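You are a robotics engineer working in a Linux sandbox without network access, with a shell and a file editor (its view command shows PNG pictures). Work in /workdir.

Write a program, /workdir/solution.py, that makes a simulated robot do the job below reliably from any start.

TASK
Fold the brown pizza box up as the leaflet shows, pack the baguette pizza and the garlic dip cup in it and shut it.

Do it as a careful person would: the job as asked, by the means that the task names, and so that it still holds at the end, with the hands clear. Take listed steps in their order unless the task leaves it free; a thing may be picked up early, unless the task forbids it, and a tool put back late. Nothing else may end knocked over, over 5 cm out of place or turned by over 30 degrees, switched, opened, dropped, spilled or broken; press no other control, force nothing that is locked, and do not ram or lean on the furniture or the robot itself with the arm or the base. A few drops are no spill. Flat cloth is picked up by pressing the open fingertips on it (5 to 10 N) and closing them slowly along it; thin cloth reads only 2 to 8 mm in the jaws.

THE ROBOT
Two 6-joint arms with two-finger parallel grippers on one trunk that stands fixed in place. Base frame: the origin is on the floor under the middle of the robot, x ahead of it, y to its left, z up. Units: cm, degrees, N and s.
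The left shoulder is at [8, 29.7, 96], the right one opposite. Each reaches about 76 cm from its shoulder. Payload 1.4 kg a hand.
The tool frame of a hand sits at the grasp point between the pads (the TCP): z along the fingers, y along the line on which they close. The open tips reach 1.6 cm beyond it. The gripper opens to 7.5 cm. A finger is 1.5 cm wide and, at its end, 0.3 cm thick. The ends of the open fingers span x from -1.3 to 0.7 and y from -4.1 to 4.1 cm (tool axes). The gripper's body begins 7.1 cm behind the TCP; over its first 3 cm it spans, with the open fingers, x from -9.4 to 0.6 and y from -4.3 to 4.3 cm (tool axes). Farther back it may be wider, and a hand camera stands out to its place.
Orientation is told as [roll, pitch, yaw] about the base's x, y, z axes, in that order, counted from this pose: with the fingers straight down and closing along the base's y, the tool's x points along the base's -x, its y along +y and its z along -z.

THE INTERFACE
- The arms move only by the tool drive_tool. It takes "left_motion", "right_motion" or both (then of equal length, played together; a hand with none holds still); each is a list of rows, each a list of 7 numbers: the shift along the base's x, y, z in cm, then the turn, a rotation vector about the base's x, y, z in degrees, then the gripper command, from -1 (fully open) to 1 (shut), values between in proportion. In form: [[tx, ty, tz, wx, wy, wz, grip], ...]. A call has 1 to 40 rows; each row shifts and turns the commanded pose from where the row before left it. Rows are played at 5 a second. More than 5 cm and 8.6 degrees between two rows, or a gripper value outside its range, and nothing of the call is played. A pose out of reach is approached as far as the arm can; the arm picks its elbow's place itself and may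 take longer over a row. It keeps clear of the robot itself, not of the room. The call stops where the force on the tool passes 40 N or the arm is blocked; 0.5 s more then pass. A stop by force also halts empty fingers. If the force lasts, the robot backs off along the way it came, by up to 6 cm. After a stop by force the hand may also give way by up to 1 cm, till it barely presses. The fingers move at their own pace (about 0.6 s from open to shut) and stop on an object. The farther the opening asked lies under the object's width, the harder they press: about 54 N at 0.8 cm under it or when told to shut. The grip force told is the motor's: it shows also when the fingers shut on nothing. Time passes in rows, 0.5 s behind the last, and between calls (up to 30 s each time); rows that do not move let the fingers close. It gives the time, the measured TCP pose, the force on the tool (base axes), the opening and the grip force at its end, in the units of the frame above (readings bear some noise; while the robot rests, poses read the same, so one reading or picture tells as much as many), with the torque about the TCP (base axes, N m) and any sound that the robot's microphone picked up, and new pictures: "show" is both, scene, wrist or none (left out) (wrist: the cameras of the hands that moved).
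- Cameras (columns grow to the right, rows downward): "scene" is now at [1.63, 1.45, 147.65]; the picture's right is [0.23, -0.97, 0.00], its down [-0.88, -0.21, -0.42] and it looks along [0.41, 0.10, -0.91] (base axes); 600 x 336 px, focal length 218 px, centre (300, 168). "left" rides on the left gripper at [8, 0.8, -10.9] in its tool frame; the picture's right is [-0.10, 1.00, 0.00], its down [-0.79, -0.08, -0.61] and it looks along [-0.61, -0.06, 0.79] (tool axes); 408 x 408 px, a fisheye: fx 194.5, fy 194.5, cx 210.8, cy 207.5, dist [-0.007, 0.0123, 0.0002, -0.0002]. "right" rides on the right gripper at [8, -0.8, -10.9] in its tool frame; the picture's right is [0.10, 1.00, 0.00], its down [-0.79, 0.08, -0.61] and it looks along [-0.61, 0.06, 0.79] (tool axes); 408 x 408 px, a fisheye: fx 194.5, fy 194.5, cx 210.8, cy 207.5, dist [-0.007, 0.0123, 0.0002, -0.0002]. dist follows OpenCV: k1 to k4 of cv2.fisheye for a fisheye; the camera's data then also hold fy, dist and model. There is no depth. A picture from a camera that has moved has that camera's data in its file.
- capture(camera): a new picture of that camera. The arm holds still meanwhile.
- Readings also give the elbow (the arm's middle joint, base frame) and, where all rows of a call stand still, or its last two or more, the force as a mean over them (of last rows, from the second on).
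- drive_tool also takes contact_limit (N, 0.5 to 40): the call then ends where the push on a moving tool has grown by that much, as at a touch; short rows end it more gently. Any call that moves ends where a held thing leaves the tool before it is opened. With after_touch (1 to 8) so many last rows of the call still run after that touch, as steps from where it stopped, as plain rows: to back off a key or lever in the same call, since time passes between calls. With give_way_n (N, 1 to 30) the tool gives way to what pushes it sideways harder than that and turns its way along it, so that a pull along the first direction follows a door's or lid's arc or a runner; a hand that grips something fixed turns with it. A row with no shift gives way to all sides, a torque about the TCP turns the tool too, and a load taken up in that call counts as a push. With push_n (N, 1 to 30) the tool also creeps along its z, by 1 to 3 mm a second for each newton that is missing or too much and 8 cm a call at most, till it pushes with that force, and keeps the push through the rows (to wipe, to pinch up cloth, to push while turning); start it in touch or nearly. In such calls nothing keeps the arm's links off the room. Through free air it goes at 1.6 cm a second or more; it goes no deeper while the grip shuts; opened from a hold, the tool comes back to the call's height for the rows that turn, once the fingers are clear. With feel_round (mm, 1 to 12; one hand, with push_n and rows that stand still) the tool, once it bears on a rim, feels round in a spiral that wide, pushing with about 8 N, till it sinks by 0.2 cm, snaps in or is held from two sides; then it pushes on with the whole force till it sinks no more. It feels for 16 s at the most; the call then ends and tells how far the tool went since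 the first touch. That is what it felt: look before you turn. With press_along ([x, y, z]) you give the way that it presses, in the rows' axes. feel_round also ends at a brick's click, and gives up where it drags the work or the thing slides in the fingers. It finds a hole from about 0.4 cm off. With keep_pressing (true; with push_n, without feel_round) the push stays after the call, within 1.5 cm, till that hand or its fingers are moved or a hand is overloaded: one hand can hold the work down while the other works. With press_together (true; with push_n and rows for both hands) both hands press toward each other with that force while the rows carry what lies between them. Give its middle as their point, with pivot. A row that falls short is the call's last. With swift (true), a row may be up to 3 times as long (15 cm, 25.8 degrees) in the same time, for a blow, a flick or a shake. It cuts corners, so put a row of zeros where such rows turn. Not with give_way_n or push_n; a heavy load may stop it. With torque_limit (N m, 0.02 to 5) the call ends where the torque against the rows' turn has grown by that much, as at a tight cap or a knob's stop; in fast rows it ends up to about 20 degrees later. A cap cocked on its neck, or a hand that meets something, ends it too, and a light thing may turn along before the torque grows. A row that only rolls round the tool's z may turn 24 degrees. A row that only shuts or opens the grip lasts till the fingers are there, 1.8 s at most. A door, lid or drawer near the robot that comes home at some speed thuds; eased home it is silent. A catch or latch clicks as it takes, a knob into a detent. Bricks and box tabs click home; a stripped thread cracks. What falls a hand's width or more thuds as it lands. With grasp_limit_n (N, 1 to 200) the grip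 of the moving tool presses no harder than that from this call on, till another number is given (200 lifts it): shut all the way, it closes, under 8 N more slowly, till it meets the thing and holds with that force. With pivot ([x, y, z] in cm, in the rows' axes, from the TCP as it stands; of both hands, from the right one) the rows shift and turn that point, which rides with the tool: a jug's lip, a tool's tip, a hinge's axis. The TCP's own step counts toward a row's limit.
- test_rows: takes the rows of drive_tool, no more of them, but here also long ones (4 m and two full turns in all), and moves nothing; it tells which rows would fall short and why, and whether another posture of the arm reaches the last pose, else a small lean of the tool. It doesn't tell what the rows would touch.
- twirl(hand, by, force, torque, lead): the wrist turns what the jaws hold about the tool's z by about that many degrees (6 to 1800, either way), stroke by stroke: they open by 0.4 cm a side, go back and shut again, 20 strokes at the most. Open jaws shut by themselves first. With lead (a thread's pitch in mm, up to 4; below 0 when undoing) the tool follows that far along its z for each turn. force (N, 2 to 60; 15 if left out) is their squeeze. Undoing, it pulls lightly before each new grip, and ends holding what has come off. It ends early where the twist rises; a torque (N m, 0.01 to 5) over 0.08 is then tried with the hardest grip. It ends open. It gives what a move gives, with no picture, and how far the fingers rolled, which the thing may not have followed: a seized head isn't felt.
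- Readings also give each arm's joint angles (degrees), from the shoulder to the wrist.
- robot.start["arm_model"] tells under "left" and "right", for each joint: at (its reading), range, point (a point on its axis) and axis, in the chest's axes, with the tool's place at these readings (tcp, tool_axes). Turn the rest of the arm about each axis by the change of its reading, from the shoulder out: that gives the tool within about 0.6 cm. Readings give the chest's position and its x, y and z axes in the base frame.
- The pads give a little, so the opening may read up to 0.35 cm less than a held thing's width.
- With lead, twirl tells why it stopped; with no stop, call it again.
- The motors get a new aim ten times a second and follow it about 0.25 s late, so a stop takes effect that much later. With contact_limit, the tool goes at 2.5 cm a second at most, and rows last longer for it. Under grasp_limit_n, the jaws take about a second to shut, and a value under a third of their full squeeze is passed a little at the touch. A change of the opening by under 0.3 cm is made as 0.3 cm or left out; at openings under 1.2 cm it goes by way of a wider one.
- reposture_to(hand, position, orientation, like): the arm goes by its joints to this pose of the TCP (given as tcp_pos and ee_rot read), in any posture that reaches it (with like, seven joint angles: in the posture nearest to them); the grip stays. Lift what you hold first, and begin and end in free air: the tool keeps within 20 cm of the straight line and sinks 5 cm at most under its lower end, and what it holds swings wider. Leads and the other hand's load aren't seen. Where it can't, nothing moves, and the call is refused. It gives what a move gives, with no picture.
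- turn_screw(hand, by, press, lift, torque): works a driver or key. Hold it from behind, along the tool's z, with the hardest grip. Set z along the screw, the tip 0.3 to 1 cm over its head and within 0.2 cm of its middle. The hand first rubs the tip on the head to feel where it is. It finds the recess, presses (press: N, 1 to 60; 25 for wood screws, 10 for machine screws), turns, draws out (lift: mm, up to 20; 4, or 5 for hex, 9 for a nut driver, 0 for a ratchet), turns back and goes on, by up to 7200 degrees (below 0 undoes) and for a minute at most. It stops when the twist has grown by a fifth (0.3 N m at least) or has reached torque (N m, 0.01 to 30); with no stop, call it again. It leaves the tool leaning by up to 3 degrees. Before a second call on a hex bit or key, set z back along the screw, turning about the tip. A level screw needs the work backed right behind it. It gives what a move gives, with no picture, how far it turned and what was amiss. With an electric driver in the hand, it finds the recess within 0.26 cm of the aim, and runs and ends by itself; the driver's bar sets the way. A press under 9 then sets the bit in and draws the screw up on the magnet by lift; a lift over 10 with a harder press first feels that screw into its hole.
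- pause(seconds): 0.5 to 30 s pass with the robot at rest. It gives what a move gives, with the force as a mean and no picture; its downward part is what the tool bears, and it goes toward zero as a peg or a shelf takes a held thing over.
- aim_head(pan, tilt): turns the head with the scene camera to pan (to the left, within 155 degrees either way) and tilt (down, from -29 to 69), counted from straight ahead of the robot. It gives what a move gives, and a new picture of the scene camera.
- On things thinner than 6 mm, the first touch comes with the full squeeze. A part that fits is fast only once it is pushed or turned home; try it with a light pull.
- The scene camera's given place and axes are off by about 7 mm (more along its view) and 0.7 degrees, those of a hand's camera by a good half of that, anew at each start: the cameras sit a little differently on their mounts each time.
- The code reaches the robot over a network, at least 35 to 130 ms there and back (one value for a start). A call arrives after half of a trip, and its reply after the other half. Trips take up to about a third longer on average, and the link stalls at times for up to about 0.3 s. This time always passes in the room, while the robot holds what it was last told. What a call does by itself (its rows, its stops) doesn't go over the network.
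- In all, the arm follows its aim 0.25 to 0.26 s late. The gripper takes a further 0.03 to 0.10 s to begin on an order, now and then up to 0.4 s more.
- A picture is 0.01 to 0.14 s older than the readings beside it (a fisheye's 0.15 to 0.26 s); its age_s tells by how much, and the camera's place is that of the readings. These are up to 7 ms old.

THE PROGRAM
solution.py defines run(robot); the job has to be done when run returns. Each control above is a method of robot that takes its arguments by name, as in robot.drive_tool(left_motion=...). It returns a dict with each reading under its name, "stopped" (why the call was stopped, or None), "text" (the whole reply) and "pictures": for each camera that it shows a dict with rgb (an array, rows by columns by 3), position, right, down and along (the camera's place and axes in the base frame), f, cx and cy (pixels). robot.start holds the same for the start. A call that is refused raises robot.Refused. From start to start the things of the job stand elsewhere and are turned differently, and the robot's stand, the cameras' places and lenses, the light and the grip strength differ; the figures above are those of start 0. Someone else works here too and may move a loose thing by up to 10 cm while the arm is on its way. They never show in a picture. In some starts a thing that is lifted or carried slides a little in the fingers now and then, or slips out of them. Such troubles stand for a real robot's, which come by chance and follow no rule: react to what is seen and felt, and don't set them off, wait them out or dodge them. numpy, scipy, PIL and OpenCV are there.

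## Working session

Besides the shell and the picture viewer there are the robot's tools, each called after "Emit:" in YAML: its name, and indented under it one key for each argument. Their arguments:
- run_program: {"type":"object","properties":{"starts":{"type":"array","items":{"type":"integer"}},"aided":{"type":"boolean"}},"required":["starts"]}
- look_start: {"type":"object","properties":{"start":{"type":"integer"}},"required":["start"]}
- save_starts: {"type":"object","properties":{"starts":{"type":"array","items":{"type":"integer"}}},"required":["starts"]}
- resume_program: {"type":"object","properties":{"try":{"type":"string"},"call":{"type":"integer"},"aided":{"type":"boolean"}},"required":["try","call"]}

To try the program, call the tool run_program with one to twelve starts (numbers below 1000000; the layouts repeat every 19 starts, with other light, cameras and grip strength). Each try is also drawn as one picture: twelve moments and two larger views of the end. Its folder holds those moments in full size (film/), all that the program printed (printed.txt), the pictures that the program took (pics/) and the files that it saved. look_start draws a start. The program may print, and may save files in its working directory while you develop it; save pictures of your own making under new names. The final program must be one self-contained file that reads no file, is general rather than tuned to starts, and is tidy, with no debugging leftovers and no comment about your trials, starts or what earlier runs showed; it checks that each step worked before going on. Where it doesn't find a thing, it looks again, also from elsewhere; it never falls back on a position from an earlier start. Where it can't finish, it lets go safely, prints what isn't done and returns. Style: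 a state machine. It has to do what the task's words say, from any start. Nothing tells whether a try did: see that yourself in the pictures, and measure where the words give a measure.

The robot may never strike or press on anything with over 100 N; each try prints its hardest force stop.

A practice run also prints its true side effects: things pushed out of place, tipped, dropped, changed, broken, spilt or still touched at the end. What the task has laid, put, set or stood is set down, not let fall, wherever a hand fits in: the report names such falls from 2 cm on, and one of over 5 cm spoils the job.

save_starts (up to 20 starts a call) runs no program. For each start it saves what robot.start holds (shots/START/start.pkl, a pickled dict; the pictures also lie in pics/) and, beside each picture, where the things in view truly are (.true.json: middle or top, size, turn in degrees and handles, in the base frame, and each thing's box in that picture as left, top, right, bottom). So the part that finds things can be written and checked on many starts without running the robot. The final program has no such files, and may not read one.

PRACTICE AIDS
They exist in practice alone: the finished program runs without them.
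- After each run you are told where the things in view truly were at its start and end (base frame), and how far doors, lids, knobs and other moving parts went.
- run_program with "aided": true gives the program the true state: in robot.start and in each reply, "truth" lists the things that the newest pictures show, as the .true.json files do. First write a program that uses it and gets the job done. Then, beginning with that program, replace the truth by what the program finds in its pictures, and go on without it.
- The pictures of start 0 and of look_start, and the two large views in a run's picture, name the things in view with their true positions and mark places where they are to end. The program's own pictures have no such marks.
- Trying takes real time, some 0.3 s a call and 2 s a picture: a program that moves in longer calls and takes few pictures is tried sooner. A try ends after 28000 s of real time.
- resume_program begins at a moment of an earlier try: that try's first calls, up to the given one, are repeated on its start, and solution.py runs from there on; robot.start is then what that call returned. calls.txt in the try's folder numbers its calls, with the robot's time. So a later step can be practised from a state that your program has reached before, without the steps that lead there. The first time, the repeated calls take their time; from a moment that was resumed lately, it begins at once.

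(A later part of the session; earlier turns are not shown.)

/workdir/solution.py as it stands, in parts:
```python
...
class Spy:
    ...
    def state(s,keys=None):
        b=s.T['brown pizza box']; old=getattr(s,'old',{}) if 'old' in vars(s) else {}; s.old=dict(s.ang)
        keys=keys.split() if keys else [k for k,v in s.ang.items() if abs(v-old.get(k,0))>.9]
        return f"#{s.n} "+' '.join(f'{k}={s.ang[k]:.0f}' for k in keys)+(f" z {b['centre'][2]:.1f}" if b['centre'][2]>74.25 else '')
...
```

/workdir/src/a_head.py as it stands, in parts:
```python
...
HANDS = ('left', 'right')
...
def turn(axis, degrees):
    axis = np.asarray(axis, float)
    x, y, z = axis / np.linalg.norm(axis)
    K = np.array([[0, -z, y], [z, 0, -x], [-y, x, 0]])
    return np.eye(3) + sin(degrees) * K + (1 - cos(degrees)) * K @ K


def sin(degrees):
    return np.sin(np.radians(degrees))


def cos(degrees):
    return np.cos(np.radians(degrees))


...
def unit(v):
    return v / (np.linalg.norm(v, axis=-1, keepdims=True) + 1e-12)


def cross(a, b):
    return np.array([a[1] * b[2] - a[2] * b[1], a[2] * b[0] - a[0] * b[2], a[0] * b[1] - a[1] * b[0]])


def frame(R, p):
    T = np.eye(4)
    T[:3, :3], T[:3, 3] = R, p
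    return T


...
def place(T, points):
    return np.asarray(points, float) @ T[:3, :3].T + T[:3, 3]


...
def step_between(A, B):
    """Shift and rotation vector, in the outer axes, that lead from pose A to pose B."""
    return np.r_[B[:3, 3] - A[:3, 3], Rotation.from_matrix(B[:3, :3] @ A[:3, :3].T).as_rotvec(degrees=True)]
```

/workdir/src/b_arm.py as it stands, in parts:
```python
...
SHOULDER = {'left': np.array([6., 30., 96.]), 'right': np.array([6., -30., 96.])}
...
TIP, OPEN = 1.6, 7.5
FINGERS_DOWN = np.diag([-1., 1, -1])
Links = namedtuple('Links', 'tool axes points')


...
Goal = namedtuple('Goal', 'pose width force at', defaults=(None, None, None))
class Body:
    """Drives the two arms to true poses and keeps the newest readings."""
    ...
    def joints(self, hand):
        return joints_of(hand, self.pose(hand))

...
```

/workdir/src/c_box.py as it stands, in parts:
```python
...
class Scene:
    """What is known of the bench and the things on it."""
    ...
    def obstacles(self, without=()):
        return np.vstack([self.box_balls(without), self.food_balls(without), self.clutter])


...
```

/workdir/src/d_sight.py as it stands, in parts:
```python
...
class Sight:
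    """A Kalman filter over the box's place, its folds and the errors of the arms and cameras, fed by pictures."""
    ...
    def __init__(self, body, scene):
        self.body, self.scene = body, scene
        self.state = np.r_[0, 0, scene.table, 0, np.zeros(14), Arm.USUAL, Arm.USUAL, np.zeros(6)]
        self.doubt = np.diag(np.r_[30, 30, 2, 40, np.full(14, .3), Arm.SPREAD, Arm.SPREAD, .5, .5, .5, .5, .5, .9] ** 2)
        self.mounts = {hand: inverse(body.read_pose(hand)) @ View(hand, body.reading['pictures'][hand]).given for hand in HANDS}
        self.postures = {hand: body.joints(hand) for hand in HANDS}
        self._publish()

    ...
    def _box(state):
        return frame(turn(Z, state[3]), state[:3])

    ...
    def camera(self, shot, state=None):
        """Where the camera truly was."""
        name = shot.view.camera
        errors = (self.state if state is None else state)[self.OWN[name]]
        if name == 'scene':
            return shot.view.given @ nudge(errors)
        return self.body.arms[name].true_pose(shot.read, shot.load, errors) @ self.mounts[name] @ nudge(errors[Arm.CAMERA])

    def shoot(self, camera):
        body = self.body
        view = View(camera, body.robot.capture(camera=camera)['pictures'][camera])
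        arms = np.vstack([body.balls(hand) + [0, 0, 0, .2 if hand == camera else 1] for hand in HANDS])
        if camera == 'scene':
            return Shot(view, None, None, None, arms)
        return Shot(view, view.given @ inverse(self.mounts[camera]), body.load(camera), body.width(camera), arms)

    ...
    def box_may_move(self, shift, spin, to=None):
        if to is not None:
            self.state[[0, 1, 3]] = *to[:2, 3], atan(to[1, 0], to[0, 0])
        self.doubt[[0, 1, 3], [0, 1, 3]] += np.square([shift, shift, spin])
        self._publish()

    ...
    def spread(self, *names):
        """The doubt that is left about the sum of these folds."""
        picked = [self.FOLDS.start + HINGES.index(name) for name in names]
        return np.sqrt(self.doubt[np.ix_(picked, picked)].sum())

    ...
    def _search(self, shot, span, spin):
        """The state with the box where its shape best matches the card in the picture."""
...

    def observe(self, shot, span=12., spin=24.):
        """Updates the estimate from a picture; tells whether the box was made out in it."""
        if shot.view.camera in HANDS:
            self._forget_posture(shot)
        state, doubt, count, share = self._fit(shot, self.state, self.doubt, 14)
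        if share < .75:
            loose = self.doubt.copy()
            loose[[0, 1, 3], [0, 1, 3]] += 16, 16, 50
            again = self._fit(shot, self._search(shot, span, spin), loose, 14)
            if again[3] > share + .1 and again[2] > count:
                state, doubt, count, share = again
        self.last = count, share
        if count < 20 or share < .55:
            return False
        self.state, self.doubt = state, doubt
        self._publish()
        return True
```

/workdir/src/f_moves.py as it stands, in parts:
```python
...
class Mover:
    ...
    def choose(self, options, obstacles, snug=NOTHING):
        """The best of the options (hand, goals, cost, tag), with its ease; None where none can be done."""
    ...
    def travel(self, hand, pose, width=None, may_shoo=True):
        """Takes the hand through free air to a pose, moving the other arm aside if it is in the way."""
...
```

```bash
cd /workdir; cat src/f_moves.py src/g_fold.py src/h_ears.py
```

```text
# ---------------------------------------------------------------- moving about


class Setback(Exception):
    """A step did not go as planned; the state machine looks again and retries."""


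def other(hand):
    return HANDS[hand == 'left']


def grip_axes(closing, lean=0., roll=0., flip=1):
    """Tool axes with the fingers down and closing along the level direction `closing`.

    The hand then rolls about that direction and leans towards it; `flip` picks the camera's side.
    """
    along = unit(np.asarray(closing, float))
    aside = cross(Z, along)
    return turn(aside, lean) @ turn(along, roll) @ np.array([flip * aside, flip * along, -Z]).T


class Mover:
    """Judges poses and takes a hand through free air."""
    PARKED = {'left': np.array([50., -10, 100, 70, 0, 0]), 'right': np.array([-50., -10, 100, 70, 0, 0])}

    def __init__(self, body, scene):
        self.body, self.scene = body, scene

    def clearance(self, hand, q, width, obstacles):
        """Free space round the arm; the fingers may come down to the table."""
        hand_part, arm_part = arm_balls(hand, q, width)
        balls = np.vstack([hand_part, arm_part])
        bulky = balls[balls[:, 3] > 1]
        return min(gap(balls, obstacles), trunk_gap(hand_part) + 1, (bulky[:, 2] - bulky[:, 3]).min() - self.scene.table)

    def ease(self, hand, goals, obstacles, enough=-np.inf, snug=NOTHING):
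        """How well the arm can do these goals: above 0 it can, and 1 is with room to spare.

        The fingers may come close to what is `snug`.
        """
        arm, worst, width = self.body.arms[hand], 1., OPEN
        for goal in goals:
            width = width if goal.width is None else goal.width
            free, loaded = arm.command(goal.pose), arm.command(goal.pose, goal.force, goal.at)
            worst = min(worst, (leeway(free) - 1) / 20, (leeway(loaded) - 1) / 20, (23 - abs(loaded - free).max()) / 6)
            if worst > enough:
                q = joints_of(hand, goal.pose)
                worst = min(worst, (self.clearance(hand, q, width, obstacles) - .3) / 2,
                            4 * gap(arm_balls(hand, q, width)[0], snug))
            if worst <= enough:
                break
        return worst

    def choose(self, options, obstacles, snug=NOTHING):
        """The best of the options (hand, goals, cost, tag), with its ease; None where none can be done."""
        best, best_score = None, -np.inf
        for option in sorted(options, key=lambda o: o[2]):
            hand, goals, cost, _ = option
            if 1 - cost <= best_score:
                break
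            ease = self.ease(hand, goals, obstacles, max(best_score + cost, 0), snug)
            if ease > 0 and ease - cost > best_score:
                best, best_score = option, ease - cost
        return best

    def _route(self, hand, start, end, width, obstacles):
        """Joint angles from start to end, over the lowest arch that is clear."""
        ends = min(self.clearance(hand, q, width, obstacles) for q in (start, end))
        for rise in (0, 3, 6, 10, 15, 20):
            corners = [start]
            for q in (start, end) if rise else ():
                lifted = frame(np.eye(3), rise * Z) @ links_of(hand, q).tool
                high = joints_of(hand, lifted)
                high[2], high[3] = max(high[2], FORE_BEND + 12), np.clip(high[3], -85, 85)
                corners.append(high)
            corners.append(end)
            route = [a + (b - a) * t for a, b in zip(corners, corners[1:])
                     for t in np.linspace(0, 1, int((abs(b - a) / [3, 3, 4, 6, 6, 8]).max()) + 2)[1:]]
            lowest = min(links_of(hand, q).tool[2, 3] for q in (start, end))
            if all(self.clearance(hand, q, width, obstacles) >= min(ends - .3, 2)
                   and links_of(hand, q).tool[2, 3] >= min(lowest - .3, self.scene.table + 6) for q in route):
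                return route
        return None

    def travel(self, hand, pose, width=None, may_shoo=True):
        """Takes the hand through free air to a pose, moving the other arm aside if it is in the way."""
        body, end = self.body, joints_of(hand, pose)
        for _ in range(4):
            obstacles = np.vstack([self.scene.obstacles(), body.balls(other(hand))])
            span = max(body.width(hand), width or 0)
            route = None
            if gap(np.vstack(arm_balls(hand, end, span)), body.balls(other(hand))) > 1:
                route = self._route(hand, body.joints(hand), end, span, obstacles)
            if route is None and may_shoo:
                self.park(other(hand))
                may_shoo = False
                continue
            if route is None:
                raise Setback('no free way for the %s hand' % hand)
            goals = [Goal(links_of(hand, q).tool, width) for q in route]
            if body.move(hand, *goals, speed=4.5, spin=8.4, wait=2) and not body.strayed(hand):
                return
        raise Setback('the %s hand does not get to its place' % hand)

    def park(self, hand):
        self.travel(hand, links_of(hand, self.PARKED[hand]).tool, may_shoo=False)


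# ---------------------------------------------------------------- creasing a flap that lies on the table

Flap = namedtuple('Flap', 'middle outward length spread panels')
FLAPS = {'inner': Flap((0, -14.2), (0, -1), 4.33, 1.9, ('top', 'inner')),
         'flap': Flap((0, 32.), (0, 1), 3.35, 3, ('flap',))}
for _s, _tag in ((1, '+'), (-1, '-')):
    FLAPS['side' + _tag] = Flap((9.05 * _s, 0), (_s, 0), 4.3, 3.5, ('side' + _tag,))
    FLAPS['wing' + _tag] = Flap((8.58 * _s, 23.5), (_s, 0), 3.35, 3, ('wing' + _tag,))


class Stroke:
    """One bend of a flap by one hand.

    The inner fingertip pins the card to the table behind the crease. The outer finger takes the
    flap's edge, and the hand leans inwards about the inner tip while the jaws close. A flat flap
    is lifted by friction alone, so it takes a few strokes, each from the bend that the last one left.
    """

    def __init__(self, box, flap, bend, goal, along, roll, flip, effort=1., most_lean=28.):
        self.length, self.bend, self.roll, self.flip, self.most_lean = flap.length, bend, roll, flip, most_lean
        self.effort = effort
        self.out = box[:3, :3] @ [*flap.outward, 0]
        self.crease = place(box, [*flap.middle, CARD]) + along * cross(Z, self.out)
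        self.flat = bend < 11
        stiff = bend < 4.5 and len(flap.panels) == 1
        self.inset = 1. if stiff else min(6.9 - self.length * cos(bend), self.length * (.8 if bend < 44 else 1.3))
        self.inset = min(self.inset, 2.3) if self.flat else self.inset
        self.lean, self.skew = (-atan(CARD, self.length + self.inset) if self.flat else 0.), 0.
        self.end = min(goal, 30. if stiff else 60. if bend < 18 else 110. if bend < 44 else
                       132. if self.inset < self.length + .5 else 180.)
        self.squeeze = 15. if stiff else 12.
        self.tip = self.crease - self.inset * self.out
        self.last = self.lean, self.start_width()

    def goal(self, lean, width, lift=0., down=0., inward=0., share=0., opening=None):
        """The hand with its inner tip `lift` over its place; the press acts at `share` of the way to the outer tip."""
        R = grip_axes(self.out, -lean - self.skew, self.roll, self.flip)
        across, at = self.flip * R[:, 1], self.tip + lift * Z
        return Goal(frame(R, at + across * width / 2 - TIP * R[:, 2]), width if opening is None else opening,
                    -self.effort * (down * Z + inward * self.out), at + share * width * across)

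    def anchor(self, pose, width):
        """Counts on from where the inner tip has come down; two tips down also tell the hand's true lean."""
        self.tip = place(pose, [0, -self.flip * width / 2, TIP])
        self.inset = (self.crease - self.tip) @ self.out
        if self.flat:
            self.skew = np.clip(atan(self.flip * pose[2, 1], 1) + atan(CARD, width), -3, 3)

    def width_at(self, bend, lean):
        if bend - lean < 90:
            return self.length * cos(bend - lean) + self.inset * cos(lean) + CARD / 2 * sin(bend - lean)
        return (self.inset * sin(bend) + CARD) / sin(bend - lean)

    def lean_at(self, bend):
        """The lean at which the flap's edge stays on the same spot of the outer pad."""
        leans = np.linspace(-5, 60, 131)
        overlap = self.length * sin(bend - leans) - self.inset * sin(leans)
        first = self.length * sin(self.bend - self.lean) - self.inset * sin(self.lean)
        return np.interp(-first, -overlap, leans)

    def start_width(self):
        return min(OPEN, self.width_at(self.bend, self.lean) + .9)

    def hover(self):
        return self.goal(self.lean, self.start_width(), lift=self.length * sin(self.bend) + 1.5)

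    def landing(self):
        width = self.start_width()
        return [self.goal(self.lean, width, lift=1), self.goal(self.lean, width),
                self.goal(self.lean, width, down=18, share=.5 if self.flat else 0)]

    def taking(self):
        width = self.width_at(self.bend, self.lean)
        return [self.goal(self.lean, self.start_width(), down=23, inward=4, share=.25 * self.flat),
                self.goal(self.lean, width, down=23, inward=4, share=.25 * self.flat, opening=width - 1.2 * (self.bend < 35))]

    def bending(self):
        goals = []
        for bend in np.r_[[self.bend] * 3 * (self.bend < 18), np.linspace(self.bend, self.end, 9)[1:]]:
            lean = self.lean_at(bend) if self.bend < 44 else self.most_lean * min(1, (bend - self.bend) / 40)
            if lean > self.most_lean + 2 and self.bend < 18:
                break
            lean = min(lean, self.most_lean)
            width, over = self.width_at(bend, lean), np.clip((bend - 115) / 35, 0, 1)
            goals.append(self.goal(lean, width, down=26 - 3 * over, inward=(5.5 if self.flat else 4.5) * (1 - .5 * over),
                                   share=-.15 + .85 * over, opening=max(width - (1.3 if self.bend < 18 else .6), 0)))
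        self.last = lean, width
        return goals

    def leaving(self):
        """The tip keeps the card pinned until the flap has sprung back."""
        lean, width = self.last
        wide = min(OPEN, width + 4.5)
        opening = [self.goal(lean * (1 - .6 * t), width + (wide - width) * t, down=20) for t in (.25, .5, .75, 1, 1)]
        return opening + [self.goal(.4 * lean, wide), self.goal(.2 * lean, wide, lift=self.length + 1.5)]

# ---------------------------------------------------------------- pushing with shut fingers while the other hand holds

FINGER_HULL = np.array([(x, s * (.3 + .28 * up), TIP - up) for up in np.arange(0, 4.5, .25)
                        for x in np.linspace(.6, -.6 - .9 * up, 4) for s in (-1, 1)])


def tip_goal(R, tip, force=None, width=0.):
    return Goal(frame(R, tip - TIP * R[:, 2]), width, force, tip)


def free_axes(towards, leans):
    """Tool axes for shut fingers, leaning towards each of some level directions, with a cost for the lean."""
    for direction in towards:
        for lean in leans:
            for yaw in range(0, 360, 30):
                yield turn(cross(Z, direction), lean) @ grip_axes(turn(Z, yaw) @ Y), lean / 100


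def blend(R0, R1, t):
    return Rotation.from_rotvec(np.clip(t, 0, 1) * Rotation.from_matrix(R1 @ R0.T).as_rotvec()).as_matrix() @ R0


class EarSweep:
    """Shut fingertips take an ear round its crease, turning from the axes R0 to R1 on the way.

    At first they must push low and far out, or the soft side tips inwards and the ear digs into the card.
    """

    def __init__(self, scene, ear, end, R0, R1):
        s, e = (1 if ear[-1] == '+' else -1), (1 if ear[0] == 'b' else -1)
        side = scene.box @ panel_frames(scene.angles)['side' + ear[-1]]
        self.root = place(side, [10.2 * s, 9.22 * e, CARD / 2])
        self.along, self.inward, self.up = e * side[:3, 1], side[:3, 2], s * side[:3, 0]
        self.length = 4.87 if e > 0 else 5.45
        self.first, self.end, self.R0, self.R1 = scene.angles[ear], end, R0, R1

    def touch(self, bend):
        """Axes, fingertip and push at this bend, and the height of the touch over its distance from the crease."""
        R = blend(self.R0, self.R1, (bend - 85) / 50)
        ray, normal = cos(bend) * self.along + sin(bend) * self.inward, cos(bend) * self.inward - sin(bend) * self.along
        radius = self.length - np.interp(bend, [80, 140], [1.3, 1.8])
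        points = (FINGER_HULL - [0, 0, TIP]) @ R.T @ np.array([ray, self.up, normal]).T + [radius, 0, 0]
        points = points[(points[:, 1] < 2.9) & (points[:, 0] < self.length)]
        out, height, stand_off = points[np.argmax(points[:, 2] - .03 * points[:, 1])]
        return R, self.root + radius * ray - (stand_off + CARD / 2) * normal, normal, (height + 1) / max(out, .5)

    def tipping(self):
        return np.mean([self.touch(bend)[3] for bend in (10, 35, 60, 85)])

    def goal(self, bend, clear=0., lift=0., push=0.):
        R, tip, normal, _ = self.touch(bend)
        return tip_goal(R, tip - clear * normal + lift * Z, push * normal)

    def starting(self):
        return [self.goal(self.first, 1.2, 4.5), self.goal(self.first, 1.2)] + [
            self.goal(bend, push=2) for bend in np.linspace(self.first, 85, 7)[1:]]

    def ending(self):
        return [self.goal(bend, push=2) for bend in np.linspace(85, self.end, 5)[1:]]

    def leaving(self):
        return [self.goal(self.end - 30), self.goal(self.end - 65, .5), self.goal(self.end - 65, .5, 5)]
```

```bash
cd /workdir; cat src/i_front.py src/j_lid.py devkit.py x3.py mk.sh L sheet.py crop.py t.py r.py
```

```text
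# ---------------------------------------------------------------- the front wall

class Roll:
    """One hand raises the front wall and rolls the inner wall over it.

    Shut fingers slip under the inner wall's lifted edge and sweep it up. The jaws then open, so
    that one finger backs the front wall while the other turns the inner wall down and presses it home.
    """

    def __init__(self, box, roll, flip):
        self.box, self.roll, self.flip = box, roll, flip

    def goal(self, tip, lean, width=0., force=(0, 0), opening=None):
        """The inner fingertip at (v, z) = `tip`, the hand leaning outwards."""
        R = grip_axes(self.box[:3, 1], -lean, self.roll, self.flip)
        at = place(self.box, [0, *tip])
        return Goal(frame(R, at - self.flip * R[:, 1] * width / 2 - TIP * R[:, 2]), width if opening is None else opening,
                    self.box[:3, :3] @ [0, *force], at)

    def inner_tip(self, pose, width):
        return place(inverse(self.box) @ pose, [0, self.flip * width / 2, TIP])[1:]

    @staticmethod
    def on_inner_wall(front, over, off, radius=2.2):
        """A point `off` outside the inner wall, and the way to push there."""
        top = min(.78 * over, 90)
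        point = np.array([-9.55, CARD / 2])
        for length, bend in ((4.32, front), (.68, front + top), (radius, front + over)):
            point = point + length * np.array([-cos(bend), sin(bend)])
        push = np.array([sin(front + over), cos(front + over)])
        return point - off * push, push

    def turned(self, tip):
        """How far the inner wall is turned over if the fingertip rests on it."""
        overs = np.arange(10., 185, 2)
        behind = [(tip - point) @ push for point, push in (self.on_inner_wall(91, over, .25) for over in overs)]
        return overs[np.argmin(np.abs(behind))]

    def landing(self):
        return [self.goal((-20.2, height), 45) for height in (7, 1.3)] + [self.goal((-19.8, .3), 45), self.goal((-17.7, .3), 45, force=(2, 0))]

    def raising(self, first=5):
        goals = []
        for front in np.linspace(first, 90, 9):
            tip, push = self.on_inner_wall(front, 38, .3 + max(0, 45 - front) / 40, np.interp(front, [5, 50], [2.8, 2.6]))
            goals.append(self.goal(tip, 45, np.interp(front, [25, 70], [0, 4.8]), 4 * push))
        return goals

    def turning(self, over, force):
        lean = np.interp(over, [45, 90, 135, 160], [44, 26, 6, 0])
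        tip, push = self.on_inner_wall(91, over, .25, 2.9)
        width = max((tip[0] + 9.85) / cos(lean), np.interp(over, [45, 100, 135], [4.8, 4.8, 0]))
        held = np.clip((over - 90) / 30, 0, 1)
        return self.goal(tip, lean, width, (force * push[0] * (1 - held) + 2 * held, force * push[1]), width - .6 * (over > 125))


# ---------------------------------------------------------------- the lid

def lid_point(opened, along, off):
    """A point of the lid as (v, z), with the back wall and lid bent by `opened` in all; `off` counts inwards."""
    back = min(opened - np.clip(opened / 5, 0, 14), 90)
    hinge = np.array([9.55 + 4.32 * cos(back), CARD / 2 + 4.32 * sin(back)])
    return hinge + along * np.array([cos(opened), sin(opened)]) + off * np.array([-sin(opened), cos(opened)])


class LidLift:
    """Takes the flat lid by its flap and bends it up far enough to get behind it."""

    def __init__(self, scene, top, roll, flip):
        self.box, self.flap, self.top, self.roll, self.flip = scene.box, scene.angles['flap'], top, roll, flip
        self.rest = .45 * (top - 25)

    def goal(self, opened, width, back_off=0.):
        R = grip_axes(self.box[:3, 1], 90 - self.flap - opened * .85, self.roll, self.flip)
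        tip = place(self.box, [0, *lid_point(opened, 18.13 + cos(self.flap), sin(self.flap))])
        return Goal(frame(R, tip - (TIP + back_off) * R[:, 2]), width)

    def hover(self):
        return self.goal(0, 4., 4)

    def lifting(self):
        return [self.goal(opened, 0.) for opened in np.linspace(0, self.top, 10)[1:]]

    def lowering(self):
        return [self.goal(opened, 0.) for opened in np.linspace(self.top, self.rest, 7)[1:]]

    def leaving(self):
        return [self.goal(self.rest, 4.)] * 3 + [self.goal(self.rest, 4., 4)]


class LidPush:
    """Shut fingers push the lid from behind."""

    def __init__(self, scene, roll, flip):
        self.box, self.roll, self.flip = scene.box, roll, flip

    def goal(self, opened, push=0., aside=0., lift=0.):
        lean = np.interp(opened, [20, 60, 100, 150, 180], [55, 52, 42, 30, 28])
        v, z = lid_point(opened, np.interp(opened, [60, 180], [15.3, 14.]), -np.interp(opened + lean, [70, 110], [2.6, .3]))
        return tip_goal(grip_axes(self.box[:3, 1], lean, self.roll, self.flip), place(self.box, [0, v + aside, max(z, .6) + lift]),
                        push * self.box[:3, :3] @ [0, -sin(opened), cos(opened)])

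# ---- dev only
import pickle, os, builtins
def print(*a): builtins.print(*a,file=open('log.txt','a'))
f2=lambda a,n=2: ' '.join(f'{x:.{n}f}' for x in np.ravel(a))
SHORT={'left side':'side-','right side':'side+','left front ear':'fear-','right front ear':'fear+','left back ear':'bear-','right back ear':'bear+','front wall':'front','wall top':'top','inner wall':'inner','back wall':'back','lid':'lid','left lid wing':'wing-','right lid wing':'wing+','lid flap':'flap'}
class Spy:
    """wraps the robot: counts calls, keeps truth, prints oddities"""
    def __init__(s,robot,n=0):
        s.r=robot; s.n=n; s.Refused=robot.Refused; s.start=robot.start; s.ang={}; s.T={}; s.take(robot.start)
    def take(s,r):
        t=r.get('truth') or []
        if isinstance(t,dict): t=t['things']
        for a in t:
            n=a['name'].replace('brown pizza box ',''); s.T[n]=a
            if n in SHORT: s.ang[SHORT[n]]=a['now']
    def box(s):
        b=s.T['brown pizza box']; return frame(turn(Z,b['yaw']),[*b['centre'][:2],74])
    def __getattr__(s,k):
        f=getattr(s.r,k)
        def g(**a):
            B=s.box(); r=f(**a); s.n+=1; s.take(r); d=step_between(B,s.box())
            if np.hypot(*d[:2])>.25 or abs(d[5])>1.2: print(f'  #{s.n} box moved',f2(d[[0,1,5]],1))
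            for l in r.get('text','').split('\n'):
                if k!='capture' and not l.startswith(('t:','left_','right_','chest','head','left joints','right joints','stops so')): print(f'  #{s.n} !',l[:140])
            return r
        return g
    def state(s,keys=None):
        b=s.T['brown pizza box']; old=getattr(s,'old',{}) if 'old' in vars(s) else {}; s.old=dict(s.ang)
        keys=keys.split() if keys else [k for k,v in s.ang.items() if abs(v-old.get(k,0))>.9]
        return f"#{s.n} "+' '.join(f'{k}={s.ang[k]:.0f}' for k in keys)+(f" z {b['centre'][2]:.1f}" if b['centre'][2]>74.25 else '')
def save(tag,spy,job):
    keep=dict(aim=job.body.aim,opening=job.body.opening,errors={h:a.errors for h,a in job.body.arms.items()},scene={k:(tuple(v) if hasattr(v,'_fields') else v) for k,v in vars(job.scene).items()})
    pickle.dump((spy.n,spy.ang,spy.T,keep),open(f'state_{tag}.pkl','wb')); print('SAVED',tag,'at call',spy.n)
def restore(run,tag,spy,job):
    spy.n,spy.ang,spy.T,keep=pickle.load(open(f'/workdir/runs/{run}/state_{tag}.pkl','rb')); spy.take(spy.start)
    job.body.aim,job.body.opening=keep['aim'],keep['opening']; vars(job.scene).update(keep['scene'])
    for h,e in keep['errors'].items(): job.body.arms[h].errors=e
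class Dev:
    def __init__(s,robot,start='025_start9'):
        s.spy=Spy(robot); s.body=Body(s.spy); s.scene=Scene(); s.mover=Mover(s.body,s.scene)
        E=pickle.load(open('/workdir/errors.pkl','rb'))
        if robot.start['t']==0 and s.spy.box()[1,3]<10: start=[k[0] for k in E if '14' in k[0]][0]
        for h in HANDS: s.body.arms[h].errors=E[start,h]
        s.see()
    def see(s): s.scene.box=s.spy.box(); s.scene.angles.update(s.spy.ang)
    def tr(s,h,tag,st=None):
        b=s.body; o=f'  {tag}'; T=b.pose(h)
        if st:
            q=[place(T,[0,k*st.flip*b.width(h)/2,TIP])-st.crease for k in (-1,1)]; o+=f' in {f2([q[0]@st.out,q[0][2]])} out {f2([q[1]@st.out,q[1][2]])} t {atan(T[:3,2]@st.out,-T[2,2]):.0f} F {f2([-b.force(h)@st.out,-b.force(h)[2]],0)}'
        else: o+=f' tip {f2(place(inverse(s.scene.box)@T,[0,0,TIP]),1)} F {f2(-b.force(h)@s.scene.box[:3,:3],0)}'
        print(o,f'w {b.width(h):.2f} g {b.squeeze(h):.0f}',s.spy.state())
import time
class Job(Dev):
    slow=0
    def own(s,h):
        return unit((SHOULDER[h]-s.scene.box[:3,3])*[1,1,0])
    def plan_hold(s,h,spots,force,avoid):
        sv=(1 if h=='left' else -1)*s.scene.box[:3,1]; opts=[]
        for k,(u,v) in enumerate(spots):
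            p=place(s.scene.box,[u,v,CARD])
            for R,c in free_axes([sv,s.own(h)],(20,35)):
                opts.append((h,[tip_goal(R,p+6*Z),tip_goal(R,p,force)],c+.1*k,(R,p)))
        return s.mover.choose(opts,np.vstack([s.scene.obstacles(),avoid]))
    def hold(s,o,force):
        h,(R,p)=o[0],o[3]
        s.mover.travel(h,o[1][0].pose,0.)
        s.body.move(h,tip_goal(R,p+Z),speed=2.5); s.body.move(h,tip_goal(R,p),tip_goal(R,p,force),speed=.7,wait=1); s.tr(h,'hold')
    def release(s,o):
        h,(R,p)=o[0],o[3]; s.body.move(h,tip_goal(R,p),tip_goal(R,p+6*Z),speed=2)
    def swept(s,h,goals):
        return np.vstack([np.vstack(arm_balls(h,joints_of(h,g.pose),g.width)) for g in goals])
    def ears(s,names,h,end):
        t=time.time(); sv=(1 if h=='left' else -1); plans={}; sc=s.scene
        for ear in names:
            su=(1 if ear[-1]=='+' else -1)*sc.box[:3,0]; vv=sv*sc.box[:3,1]
            cands=list(free_axes([vv,unit(vv+su),su,s.own(h)],(10,20,30))); opts=[]
            obs=sc.obstacles((ear,'side'+ear[-1])); snug=sc.box_balls([p for p in PANELS if p!='side'+ear[-1]])
            for R,c in cands:
                e=EarSweep(sc,ear,end,R,R); g=e.starting(); opts.append((h,[g[1],g[-1]],c+2*e.tipping()+.3*(R[:,2]@vv>-.1),R))
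            o0=s.mover.choose(opts,obs,snug); R0=o0[3]; opts=[]
            for R,c in cands:
                by=np.degrees(Rotation.from_matrix(R@R0.T).magnitude())
                if by<110: e=EarSweep(sc,ear,end,R0,R); opts.append((h,e.ending()[::-2],by/200+e.touch(end)[3]/3+.3*(R[:,2]@vv>-.1),R))
            o1=s.mover.choose(opts,obs,snug); plans[ear]=(o0[1]+o1[1],R0,o1[3])
        avoid=np.vstack([s.swept(h,o[0]) for o in plans.values()])
        hold=s.plan_hold(other(h),[(0,-4*sv),(0,-7*sv)],-20*Z,avoid); print('planned',round(time.time()-t,1))
        s.hold(hold,-20*Z)
        for ear in names:
            s.see(); e=EarSweep(sc,ear,end,*plans[ear][1:]); go=e.starting(); print(ear,f2(e.R0[:,2],1),'|',f2(e.R0[:,0],1),'->',f2(e.R1[:,2],1),'|',f2(e.R1[:,0],1),'touch',f2([e.touch(b)[3] for b in (10,35,60,85,end)],1))
            s.mover.travel(h,go[0].pose,0.,may_shoo=False)
            s.body.move(h,*go[1:],speed=1.2); s.tr(h,'mid')
            if s.slow:
                for g in e.ending(): s.body.move(h,g,speed=1.2,look=True); s.tr(h,'want '+f2(place(inverse(sc.box),g.at),1)+' q '+f2(joints_of(h,s.body.aim[h]),0)+' dq '+f2(joints_of(h,s.body.aim[h])-joints_of(h,s.body.read_pose(h)),0))
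            s.body.move(h,*e.ending()[3*s.slow:],speed=1.2,wait=3); s.tr(h,'end')
            s.body.move(h,*e.leaving(),speed=2,wait=1,look=True); s.tr(h,'left')
        s.release(hold)
    def crease(s,name,want,goal,hold=3,most=8):
        flap=FLAPS[name]; b=s.body; last=None
        for n in range(most):
            s.see(); bend=sum(s.scene.angles[p] for p in flap.panels)
            if bend>=want: return
            opts=[]
            for h in HANDS:
                for flip in (1,-1):
                    for roll in (0,-15,15,-28,28):
                        for al,eff in [(a,e) for a in (0,-flap.spread,flap.spread) for e in (1,.85,.7)]:
                            st=Stroke(s.scene.box,flap,bend,goal,al,roll,flip,eff)
                            opts.append((h,[st.hover(),st.landing()[-1],*st.bending()[::-3]],(1-eff)*(3 if bend<18 else 1.5)+abs(roll)/70+abs(al)/25+.15*((h,flip)!=last),(st,al)))
            o=s.mover.choose(opts,s.scene.obstacles(flap.panels+(('fear+','fear-','bear+','bear-') if name[0]=='s' else ())))
            if o is None: print('NO OPTION',name); return
            h,(st,al)=o[0],o[3]; last=h,st.flip
            print('STROKE',name,round(bend),h,st.flip,st.roll,al,st.effort,f'a {st.inset:.1f} end {st.end:.0f}')
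            s.mover.travel(h,st.hover().pose,st.start_width())
            b.move(h,*st.landing()[:1],speed=2.5); ok=b.move(h,*st.landing()[1:],speed=.6,wait=1)
            st.anchor(b.pose(h),b.width(h))
            ok=ok and b.move(h,*st.taking(),speed=.6,wait=4,grasp_limit_n=8)
            if st.flat: s.tr(h,'take',st)
            if st.bend<30 and b.squeeze(h)>4: st.inset=b.width(h)+.1-st.length*cos(st.bend); st.tip=place(b.pose(h),[0,-st.flip*b.width(h)/2,TIP])
            if ok:
                b.move(h,*st.bending(),speed=1.3,spin=3.5,wait=hold if st.end>140 else 3,grasp_limit_n=st.squeeze); s.tr(h,'bend',st)
            b.move(h,*st.leaving(),speed=2,wait=1,look=True)
    def front(s):
        s.see(); b=s.body; opts=[]; h='right'; up=s.scene.angles['front']
        for flip in (1,-1):
            for roll in (0,-15,15,-28,28):
                r=Roll(s.scene.box,roll,flip); opts.append((h,[r.landing()[0],r.landing()[-1],r.raising()[-1],*[r.turning(o,14) for o in (60,100,140,175)]],abs(roll)/70,r))
        o=s.mover.choose(opts,s.scene.obstacles(('front','top','inner','fear+','fear-'))); r=o[3]; print('ROLL',r.flip,r.roll)
        F=-26*Z-4*s.scene.box[:3,1]
        hold=s.plan_hold('left',[(0,4),(0,7)],F,s.swept(h,o[1])); s.hold(hold,F); s.see(); r.box=s.scene.box
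        def tr(tag):
            T=inverse(s.scene.box)@b.pose(h); q=[place(T,[0,k*r.flip*b.width(h)/2,TIP])[1:] for k in (-1,1)]
            print(' ',tag,'L',f2(q[0],1),'U',f2(q[1],1),f'o {r.turned(q[1]):.0f} t {atan(T[1,2],-T[2,2]):.0f} F',f2((-b.force(h)@s.scene.box[:3,:3])[1:],0),f'w {b.width(h):.2f} g {b.squeeze(h):.0f}',s.spy.state('front top inner fear- fear+ side- side+'))
        if up<10:
            g=r.landing(); s.mover.travel(h,g[0].pose,0.,may_shoo=False); b.move(h,g[1]); b.move(h,*g[2:],speed=.7,wait=2,look=True); tr('land'); g=r.raising()
        else:
            g=r.raising(up-15); s.mover.travel(h,r.goal((-17,9),45).pose,0.,may_shoo=False)
        b.move(h,*g,speed=1,spin=3,wait=1,look=True); tr('raise')
        over=38; stuck=0; tries=0
        while over<165 and tries<2:
            want=min(over+22,178)
            b.move(h,*[r.turning(o,min(o/6,14)+3*stuck) for o in np.linspace(over,want,3)[1:]],speed=.8,spin=3,wait=2,grasp_limit_n=20); tr(f'turn {want:.0f}')
            now=r.turned(r.inner_tip(b.pose(h),b.width(h))); stuck=stuck+1 if now<over+5 else 0; over=now
            if stuck>2:
                b.move(h,wait=1,look=True)
                b.move(h,*[r.turning(o,2) for o in (over-15,60,45)],speed=1,spin=4,wait=2); tr('back'); over=45; stuck=0; tries+=1
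        s.r,s.trr,s.holding=r,tr,hold
    def trp(s,h,tag,keys='back lid wing- wing+ flap side- side+'):
        b=s.body; T=inverse(s.scene.box)@b.pose(h)
        print(' ',tag,'tip',f2(place(T,[0,0,TIP]),1),f't {atan(T[1,2],-T[2,2]):.0f} F',f2(-b.force(h)@s.scene.box[:3,:3],0),f'w {b.width(h):.2f} g {b.squeeze(h):.0f}',s.spy.state(keys))
    def lid_up(s):
        s.see(); b=s.body; sc=s.scene; h='left'
        obs=sc.obstacles(('lid','flap','wing+','wing-','back'))
        o=s.mover.choose([(h,[l.hover(),*l.lifting()[::-3]],abs(l.roll)/100+(80-l.top)/30,l) for l in [LidLift(sc,t,r,f) for t in (80,70,60) for r in (0,-15,15,-28,28,-38,38) for f in (1,-1)]],obs); l=o[3]
        o2=s.mover.choose([(h,[p.goal(10,aside=4),p.goal(60),p.goal(105)],abs(p.roll)/70+.3*(p.flip!=l.flip),p) for p in [LidPush(sc,r,f) for r in (0,-15,15,-28,28) for f in (1,-1)]],obs); p=o2[3]
        print('LID',l.top,l.roll,l.flip,p.roll,p.flip)
        F=-15*Z; hold=s.plan_hold('right',[(0,2),(3,0),(0,-2),(3,-4)],F,s.swept(h,o[1]+o2[1])); print(f2(place(inverse(sc.box),hold[3][1])),f2(hold[3][0][:,2])); s.hold(hold,F)
        s.mover.travel(h,l.hover().pose,4.,may_shoo=False); b.move(h,l.goal(0,4.),speed=1.5,wait=1); b.move(h,l.goal(0,0.),wait=6,grasp_limit_n=20); s.trp(h,'pinched')
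        b.move(h,*l.lifting(),speed=2,spin=5,wait=5); s.trp(h,'lifted')
        b.move(h,*l.lowering(),speed=2,spin=5,wait=1); s.trp(h,'lowered'); b.move(h,*l.leaving(),look=True); s.trp(h,'left')
        s.see(); t0=sc.angles['back']+sc.angles['lid']
        s.mover.travel(h,p.goal(t0,aside=5,lift=2).pose,0.,may_shoo=False); b.move(h,p.goal(t0,aside=4),p.goal(t0)); s.trp(h,'behind')
        for a,e in ((t0,60),(60,90),(90,106)): b.move(h,*[p.goal(t,push=1.5) for t in np.linspace(a,e,5)],speed=2,spin=5,wait=2); s.trp(h,f'push {e}')
        b.move(h,*[p.goal(t) for t in np.linspace(100,40,5)],p.goal(40,aside=5),speed=3,wait=2,look=True); s.trp(h,'left')
        s.release(hold); s.see()
    def shut(s):
        s.see(); b=s.body; sc=s.scene; h='left'; t0=sc.angles['back']+sc.angles['lid']
        obs=sc.obstacles(('lid','flap','wing+','wing-','back'))
        o=s.mover.choose([(h,[p.goal(t) for t in (t0,90,130,180)],abs(p.roll)/70,p) for p in [LidPush(sc,r,f) for r in (0,-15,15,-28,28) for f in (1,-1)]],obs); p=o[3]
        pt=place(sc.box,[0,-9.25,4.65]); F=-12*Z+1*sc.box[:3,1]
        hold=s.mover.choose([('right',[tip_goal(R,pt+4*Z),tip_goal(R,pt,F)],abs(r)/70,(R,pt)) for r in (0,-15,15,-28,28) for f in (1,-1) for R in [grip_axes(sc.box[:3,1],-40,r,f)]],s.swept(h,o[1]))
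        s.hold(hold,F)
        s.mover.travel(h,p.goal(t0,aside=5).pose,0.,may_shoo=False); s.trp(h,'behind')
        for a,e in ((t0,128),(128,148),(148,158)): b.move(h,*[p.goal(t,push=1.5) for t in np.linspace(a,e,2+int((e-a)/10))],speed=1.5,spin=5,wait=2); s.trp(h,f'push {e}')
        R,pt=hold[3]; V=sc.box[:3,1]; at=lambda v,z: place(sc.box,[0,v,z]); R2=turn(sc.box[:3,0],15)@R
        b.move('right',tip_goal(R,pt+.3*Z),tip_goal(R,at(-12.5,5.8)),speed=1); s.trp('right','aside'); save('j',s.spy,s)
        s.p,s.R2=p,R2
    def tuck(s,p,R2):
        b=s.body; sc=s.scene; h='left'; V=sc.box[:3,1]; at=lambda v,z: place(sc.box,[0,v,z])
        def lg(t,down,fw):
            g=p.goal(t); return g._replace(force=-down*Z-fw*V)
        b.move(h,lg(168,4,0),speed=1,wait=2); s.trp(h,'rests')
        for v,f in ((-9.8,0),(-9.2,1.5),(-8.8,3),(-8.4,4),(-8.2,5)):
            b.play({'right':b._rows('right',[tip_goal(R2,at(v,5.8),f*V)],.7,7),'left':b._rows('left',[lg(168,5,f*.7)],.7,7)},wait=2); s.trp('right','tuck'); s.trp(h,'     ','')
            if s.spy.ang['lid']>80.5: break
        b.play({'right':b._rows('right',[tip_goal(R2,at(-9.5,6)),tip_goal(R2,at(-14,8))],1,7),'left':b._rows('left',[lg(173,4,0)],.7,7)},wait=2); s.trp(h,'alone')
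        b.move(h,p.goal(180,push=3),wait=2,speed=.5); s.trp(h,'shut')
        b.move(h,p.goal(180,push=12),wait=40); s.trp(h,'press')
        for l in (.5,1,2,4,8): b.move(h,p.goal(180,lift=l),wait=4,look=l==8); s.trp(h,'left')
#!/bin/sh
cat src/*.py devkit.py "$@" > solution.py && python3 -c "import solution"
#!/bin/sh
date; for f in $(ls -d runs/$(ls runs | tail -1 | cut -c1-3)_*); do echo "== $f"; cut -c1-${W:-150} $f/log.txt | tail -${1:-70}; done
import sys,glob,cv2,numpy as np,os
# sheet.py run cols scale pattern...   (run: number or 'last')
run=sorted(glob.glob('runs/*'))[-1] if sys.argv[1]=='last' else glob.glob(f'runs/{int(sys.argv[1]):03d}_*')[0]
cols=int(sys.argv[2]); s=float(sys.argv[3]); fs=[]
for p in sys.argv[4:]:
    if ':' in p:
        cam,a,b,*st=p.split(':'); g=[f for f in sorted(glob.glob(f'{run}/pics/*{cam}.png')) if int(a)<=int(os.path.basename(f).split('_')[0])<=int(b)]
        fs+=g[::int(st[0]) if st else 1]
    else: fs+=sorted(glob.glob(f'{run}/{p}'))
ims=[]
for f in fs:
    im=cv2.imread(f)
    if im.shape[:2]==(408,408): im=cv2.rotate(im,cv2.ROTATE_180)[70:]
    g=np.percentile(im,95); im=np.clip(im*(215/max(g,1)),0,255).astype(np.uint8)
    im=cv2.resize(im,None,fx=s,fy=s,interpolation=cv2.INTER_CUBIC); cv2.putText(im,os.path.basename(f)[:-4],(4,16),0,.55,(0,255,255),2); ims.append(im)
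H=max(i.shape[0] for i in ims);W=max(i.shape[1] for i in ims)
ims=[np.pad(i,((0,H-i.shape[0]),(0,W-i.shape[1]),(0,0))) for i in ims]
while len(ims)%cols: ims.append(ims[0]*0)
cv2.imwrite('view/a.png',np.vstack([np.hstack(ims[i:i+cols]) for i in range(0,len(ims),cols)])); print(run,len(fs))
import sys,glob,cv2,numpy as np,os
# crop.py cam first last cols scale [x0 y0 x1 y1]  (last run; picture turned 180)
run=sorted(glob.glob('runs/*'))[-1]; cam=sys.argv[1]; a,b,cols=map(int,sys.argv[2:5]); s=float(sys.argv[5]); c=list(map(int,sys.argv[6:10])) or [100,160,310,290]
ims=[]
for f in sorted(glob.glob(f'{run}/pics/*{cam}.png'))[a:b]:
    im=cv2.imread(f)
    if cam!='scene': im=cv2.rotate(im,cv2.ROTATE_180)
    im=im[c[1]:c[3],c[0]:c[2]]; im=np.clip(im*(225/np.percentile(im,98)),0,255).astype(np.uint8)
    im=cv2.resize(im,None,fx=s,fy=s,interpolation=cv2.INTER_CUBIC); cv2.putText(im,os.path.basename(f)[:3],(4,16),0,.55,(0,255,255),2); ims.append(im)
while len(ims)%cols: ims.append(ims[0]*0)
cv2.imwrite('view/a.png',np.vstack([np.hstack(ims[i:i+cols]) for i in range(0,len(ims),cols)]))
import glob,sys,time,json
exec(''.join(open(f).read() for f in sorted(glob.glob('src/*.py'))))
import pickle
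f2=lambda a,n=2: ' '.join(f'{x:.{n}f}' for x in np.ravel(a))
class R:
    def capture(s,camera): return s.start
for k in range(int(sys.argv[1]),int(sys.argv[2])):
    r=R(); r.start=pickle.load(open(f'shots/{k}/start.pkl','rb')); b=Body(r); sc=Scene(); S=Sight(b,sc); t=time.time()
    T={t['name']:t for f in glob.glob(f'shots/{k}/pics/*.true.json') for t in json.load(open(f))['things']}['brown pizza box']; tr=np.r_[T['centre'][:2],74,T['yaw']]
    S.box_may_move(0,0,frame(np.eye(3),[44,12,74])); sh=S.shoot('scene'); S.state=S._search(sh,27,40); o=f'{k} '+f2(S.state[:4]-tr,1)
    ok=S.observe(sh); o+=f' | {ok} {S.last[0]} {S.last[1]:.2f} '+f2(S.state[:4]-tr,1)
    ok=S.observe(S.shoot('left')); o+=f' | {ok} {S.last[0]} {S.last[1]:.2f} '+f2(S.state[:4]-tr,1)
    print(o,f'{time.time()-t:.1f}s')
def run(robot):
    j=Job(robot); restore('042_start14','f',j.spy,j); j.see(); s=j; b=j.body; sc=s.scene
    j.mover.park('right')
    j.crease('wing+',87,162,hold=5,most=6); j.crease('wing-',87,162,hold=5,most=8); j.crease('flap',64,128,hold=3,most=5); print(j.spy.state('flap wing+ wing-')); save('h',j.spy,j)
    j.lid_up(); save('i',j.spy,j); j.shut(); print(j.p.roll,j.p.flip)
```

View /workdir/start0/pics/000_scene.png

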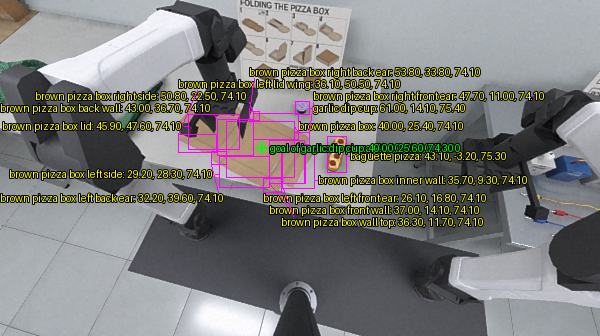

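```bash
cd /workdir; cp devkit.py x3.py old/src1/ 2>/dev/null
python3 - <<'E'
import re
p='src/f_moves.py'; s=open(p).read()
s=s.replace('''    def park(self, hand):
''','''    def viewpoint(self, hand, target, distance, sights, spin=None):
        """An option for a pose from which the hand's camera sees the target along one of the `sights`, best first."""
        options = []
        for k, sight in enumerate(sights):
            for yaw in range(-90, 91, 30) if spin is None else (spin, spin / 2, 0):
                R = turn(cross(-Z, sight) + 1e-6 * X, np.degrees(np.arccos(-sight[2]))) @ turn(Z, yaw) @ FINGERS_DOWN @ turn(Y, 10)
                pose = frame(R, target - distance * sight - R @ CAMERA_AT)
                low = place(pose, [0, 0, TIP])[2] < self.scene.table + 3
                options.append((hand, [Goal(pose)], .15 * k + abs(yaw - (spin or 0)) / 300 + low, pose))
        return self.choose(options, self.scene.obstacles() + [0, 0, 0, 1.5])

    def park(self, hand):
''')
s=s.replace('''class Mover:
''','''def slanted(towards, degrees):
    """The direction that slants from straight down towards a level one."""
    return sin(degrees) * unit(np.asarray(towards) * [1, 1, 0]) - cos(degrees) * Z


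class Mover:
''')
open(p,'w').write(s)
p='src/b_arm.py'; s=open(p).read()
s=s.replace("FINGERS_DOWN = np.diag([-1., 1, -1])\n","FINGERS_DOWN = np.diag([-1., 1, -1])\nCAMERA_AT = np.array([8., 0, -10.9])\n")
open(p,'w').write(s)
p='src/d_sight.py'; s=open(p).read()
s=s.replace("np.r_[0, 0, scene.table, 0, np.zeros(14)","np.r_[44, 12, scene.table, 0, np.zeros(14)")
s=s.replace('''    def observe(self, shot, span=12., spin=24.):
''','''    def find(self, shot):
        """Looks for the box all over the bench."""
        self.box_may_move(10, 15, self._box(self._search(shot, 27, 40)))
        return self.observe(shot)

    def observe(self, shot, span=12., spin=24.):
''')
open(p,'w').write(s)
E
cat > devkit.py <<'E'

# ---- dev only
import pickle, os, builtins, time
def print(*a): builtins.print(*a,file=open('log.txt','a'))
f2=lambda a,n=2: ' '.join(f'{x:.{n}f}' for x in np.ravel(a))
SHORT={'left side':'side-','right side':'side+','left front ear':'fear-','right front ear':'fear+','left back ear':'bear-','right back ear':'bear+','front wall':'front','wall top':'top','inner wall':'inner','back wall':'back','lid':'lid','left lid wing':'wing-','right lid wing':'wing+','lid flap':'flap'}
class Spy:
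    """wraps the robot: counts calls, keeps truth, prints oddities"""
    def __init__(s,robot,n=0):
        s.r=robot; s.n=n; s.Refused=robot.Refused; s.start=robot.start; s.ang={}; s.T={}; s.t=0; s.take(robot.start)
    def take(s,r):
        t=r.get('truth') or []; s.t=r.get('t',s.t)
        if isinstance(t,dict): t=t['things']
        for a in t:
            n=a['name'].replace('brown pizza box ',''); s.T[n]=a
            if n in SHORT: s.ang[SHORT[n]]=a['now']
    def box(s):
        b=s.T.get('brown pizza box')
        return frame(turn(Z,b['yaw']),[*b['centre'][:2],74]) if b else np.eye(4)
    def __getattr__(s,k):
        f=getattr(s.r,k)
        def g(**a):
            B=s.box(); r=f(**a); s.n+=1; s.take(r); d=step_between(B,s.box())
            if np.hypot(*d[:2])>.4 or abs(d[5])>2: print(f'  #{s.n} box moved',f2(d[[0,1,5]],1))
            for l in r.get('text','').split('\n'):
                if k!='capture' and l and not l.startswith(('t:','left_','right_','chest','head','left joints','right joints','stops so','picture')): print(f'  #{s.n} !',l[:110])
            return r
        return g
SPY=None
_observe=Sight.observe
def observe(self,shot,*a,**k):
    before=self.state.copy(),self.doubt.copy(),dict(self.postures); t=time.time()
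    ok=_observe(self,shot,*a,**k); s=SPY
    if s is None: return ok
    v=shot.view
    if KEEP: pickle.dump(dict(pic=v.lens,camera=v.camera,rest=shot[1:],before=before,after=self.state.copy(),mounts=self.mounts,ang=dict(s.ang),T=dict(s.T),food=dict(self.scene.food)),open(f'shot_{s.n:04d}.pkl','wb'))
    d=step_between(s.box(),self.scene.box)
    off=' '.join(f'{n}={self.scene.angles[n]:.0f}/{s.ang[n]:.0f}~{self.spread(n):.0f}' for n in s.ang if abs(self.scene.angles[n]-s.ang[n])>3)
    if VERBOSE or not ok or off!=getattr(self,'off',''): print(f'  #{s.n} see {v.camera[0]} {"ok" if ok else "NO"} {self.last[0]} {self.last[1]:.2f}',f2(d[[0,1,2,5]],1) if s.T else '',off)
    self.off=off
    return ok
Sight.observe=observe; KEEP=True; VERBOSE=True
E
cat > r.py <<'E'
def run(robot):
    global SPY
    SPY=Spy(robot); body=Body(SPY); scene=Scene(); sight=Sight(body,scene); mover=Mover(body,scene)
    for h in HANDS: mover.park(h)
    body.reading=SPY.aim_head(pan=10,tilt=58)
    sight.find(sight.shoot('scene'))
    for h in HANDS:
        sv=1 if h=='left' else -1
        for v,spin,to,by in ((4,0,X,10),(8,50,X+Y,25),(0,-50,X-Y,25),(4,0,-X,15)):
            o=mover.viewpoint(h,place(scene.box,[0,v+6*sv,0]),28,[slanted(to,by),slanted(scene.box[:3,3]-SHOULDER[h],20),slanted(scene.box[:3,3]-SHOULDER[h],40)],spin)
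            if o is None: print('none'); continue
            mover.travel(h,o[3],OPEN); sight.observe(sight.shoot(h)); print('   ',f2(body.joints(h),0),'|',f2(body.arms[h].errors[:19],1))
        mover.park(h)
    print('t',SPY.t)
E
./mk.sh r.py
```

```text
(no output)
```

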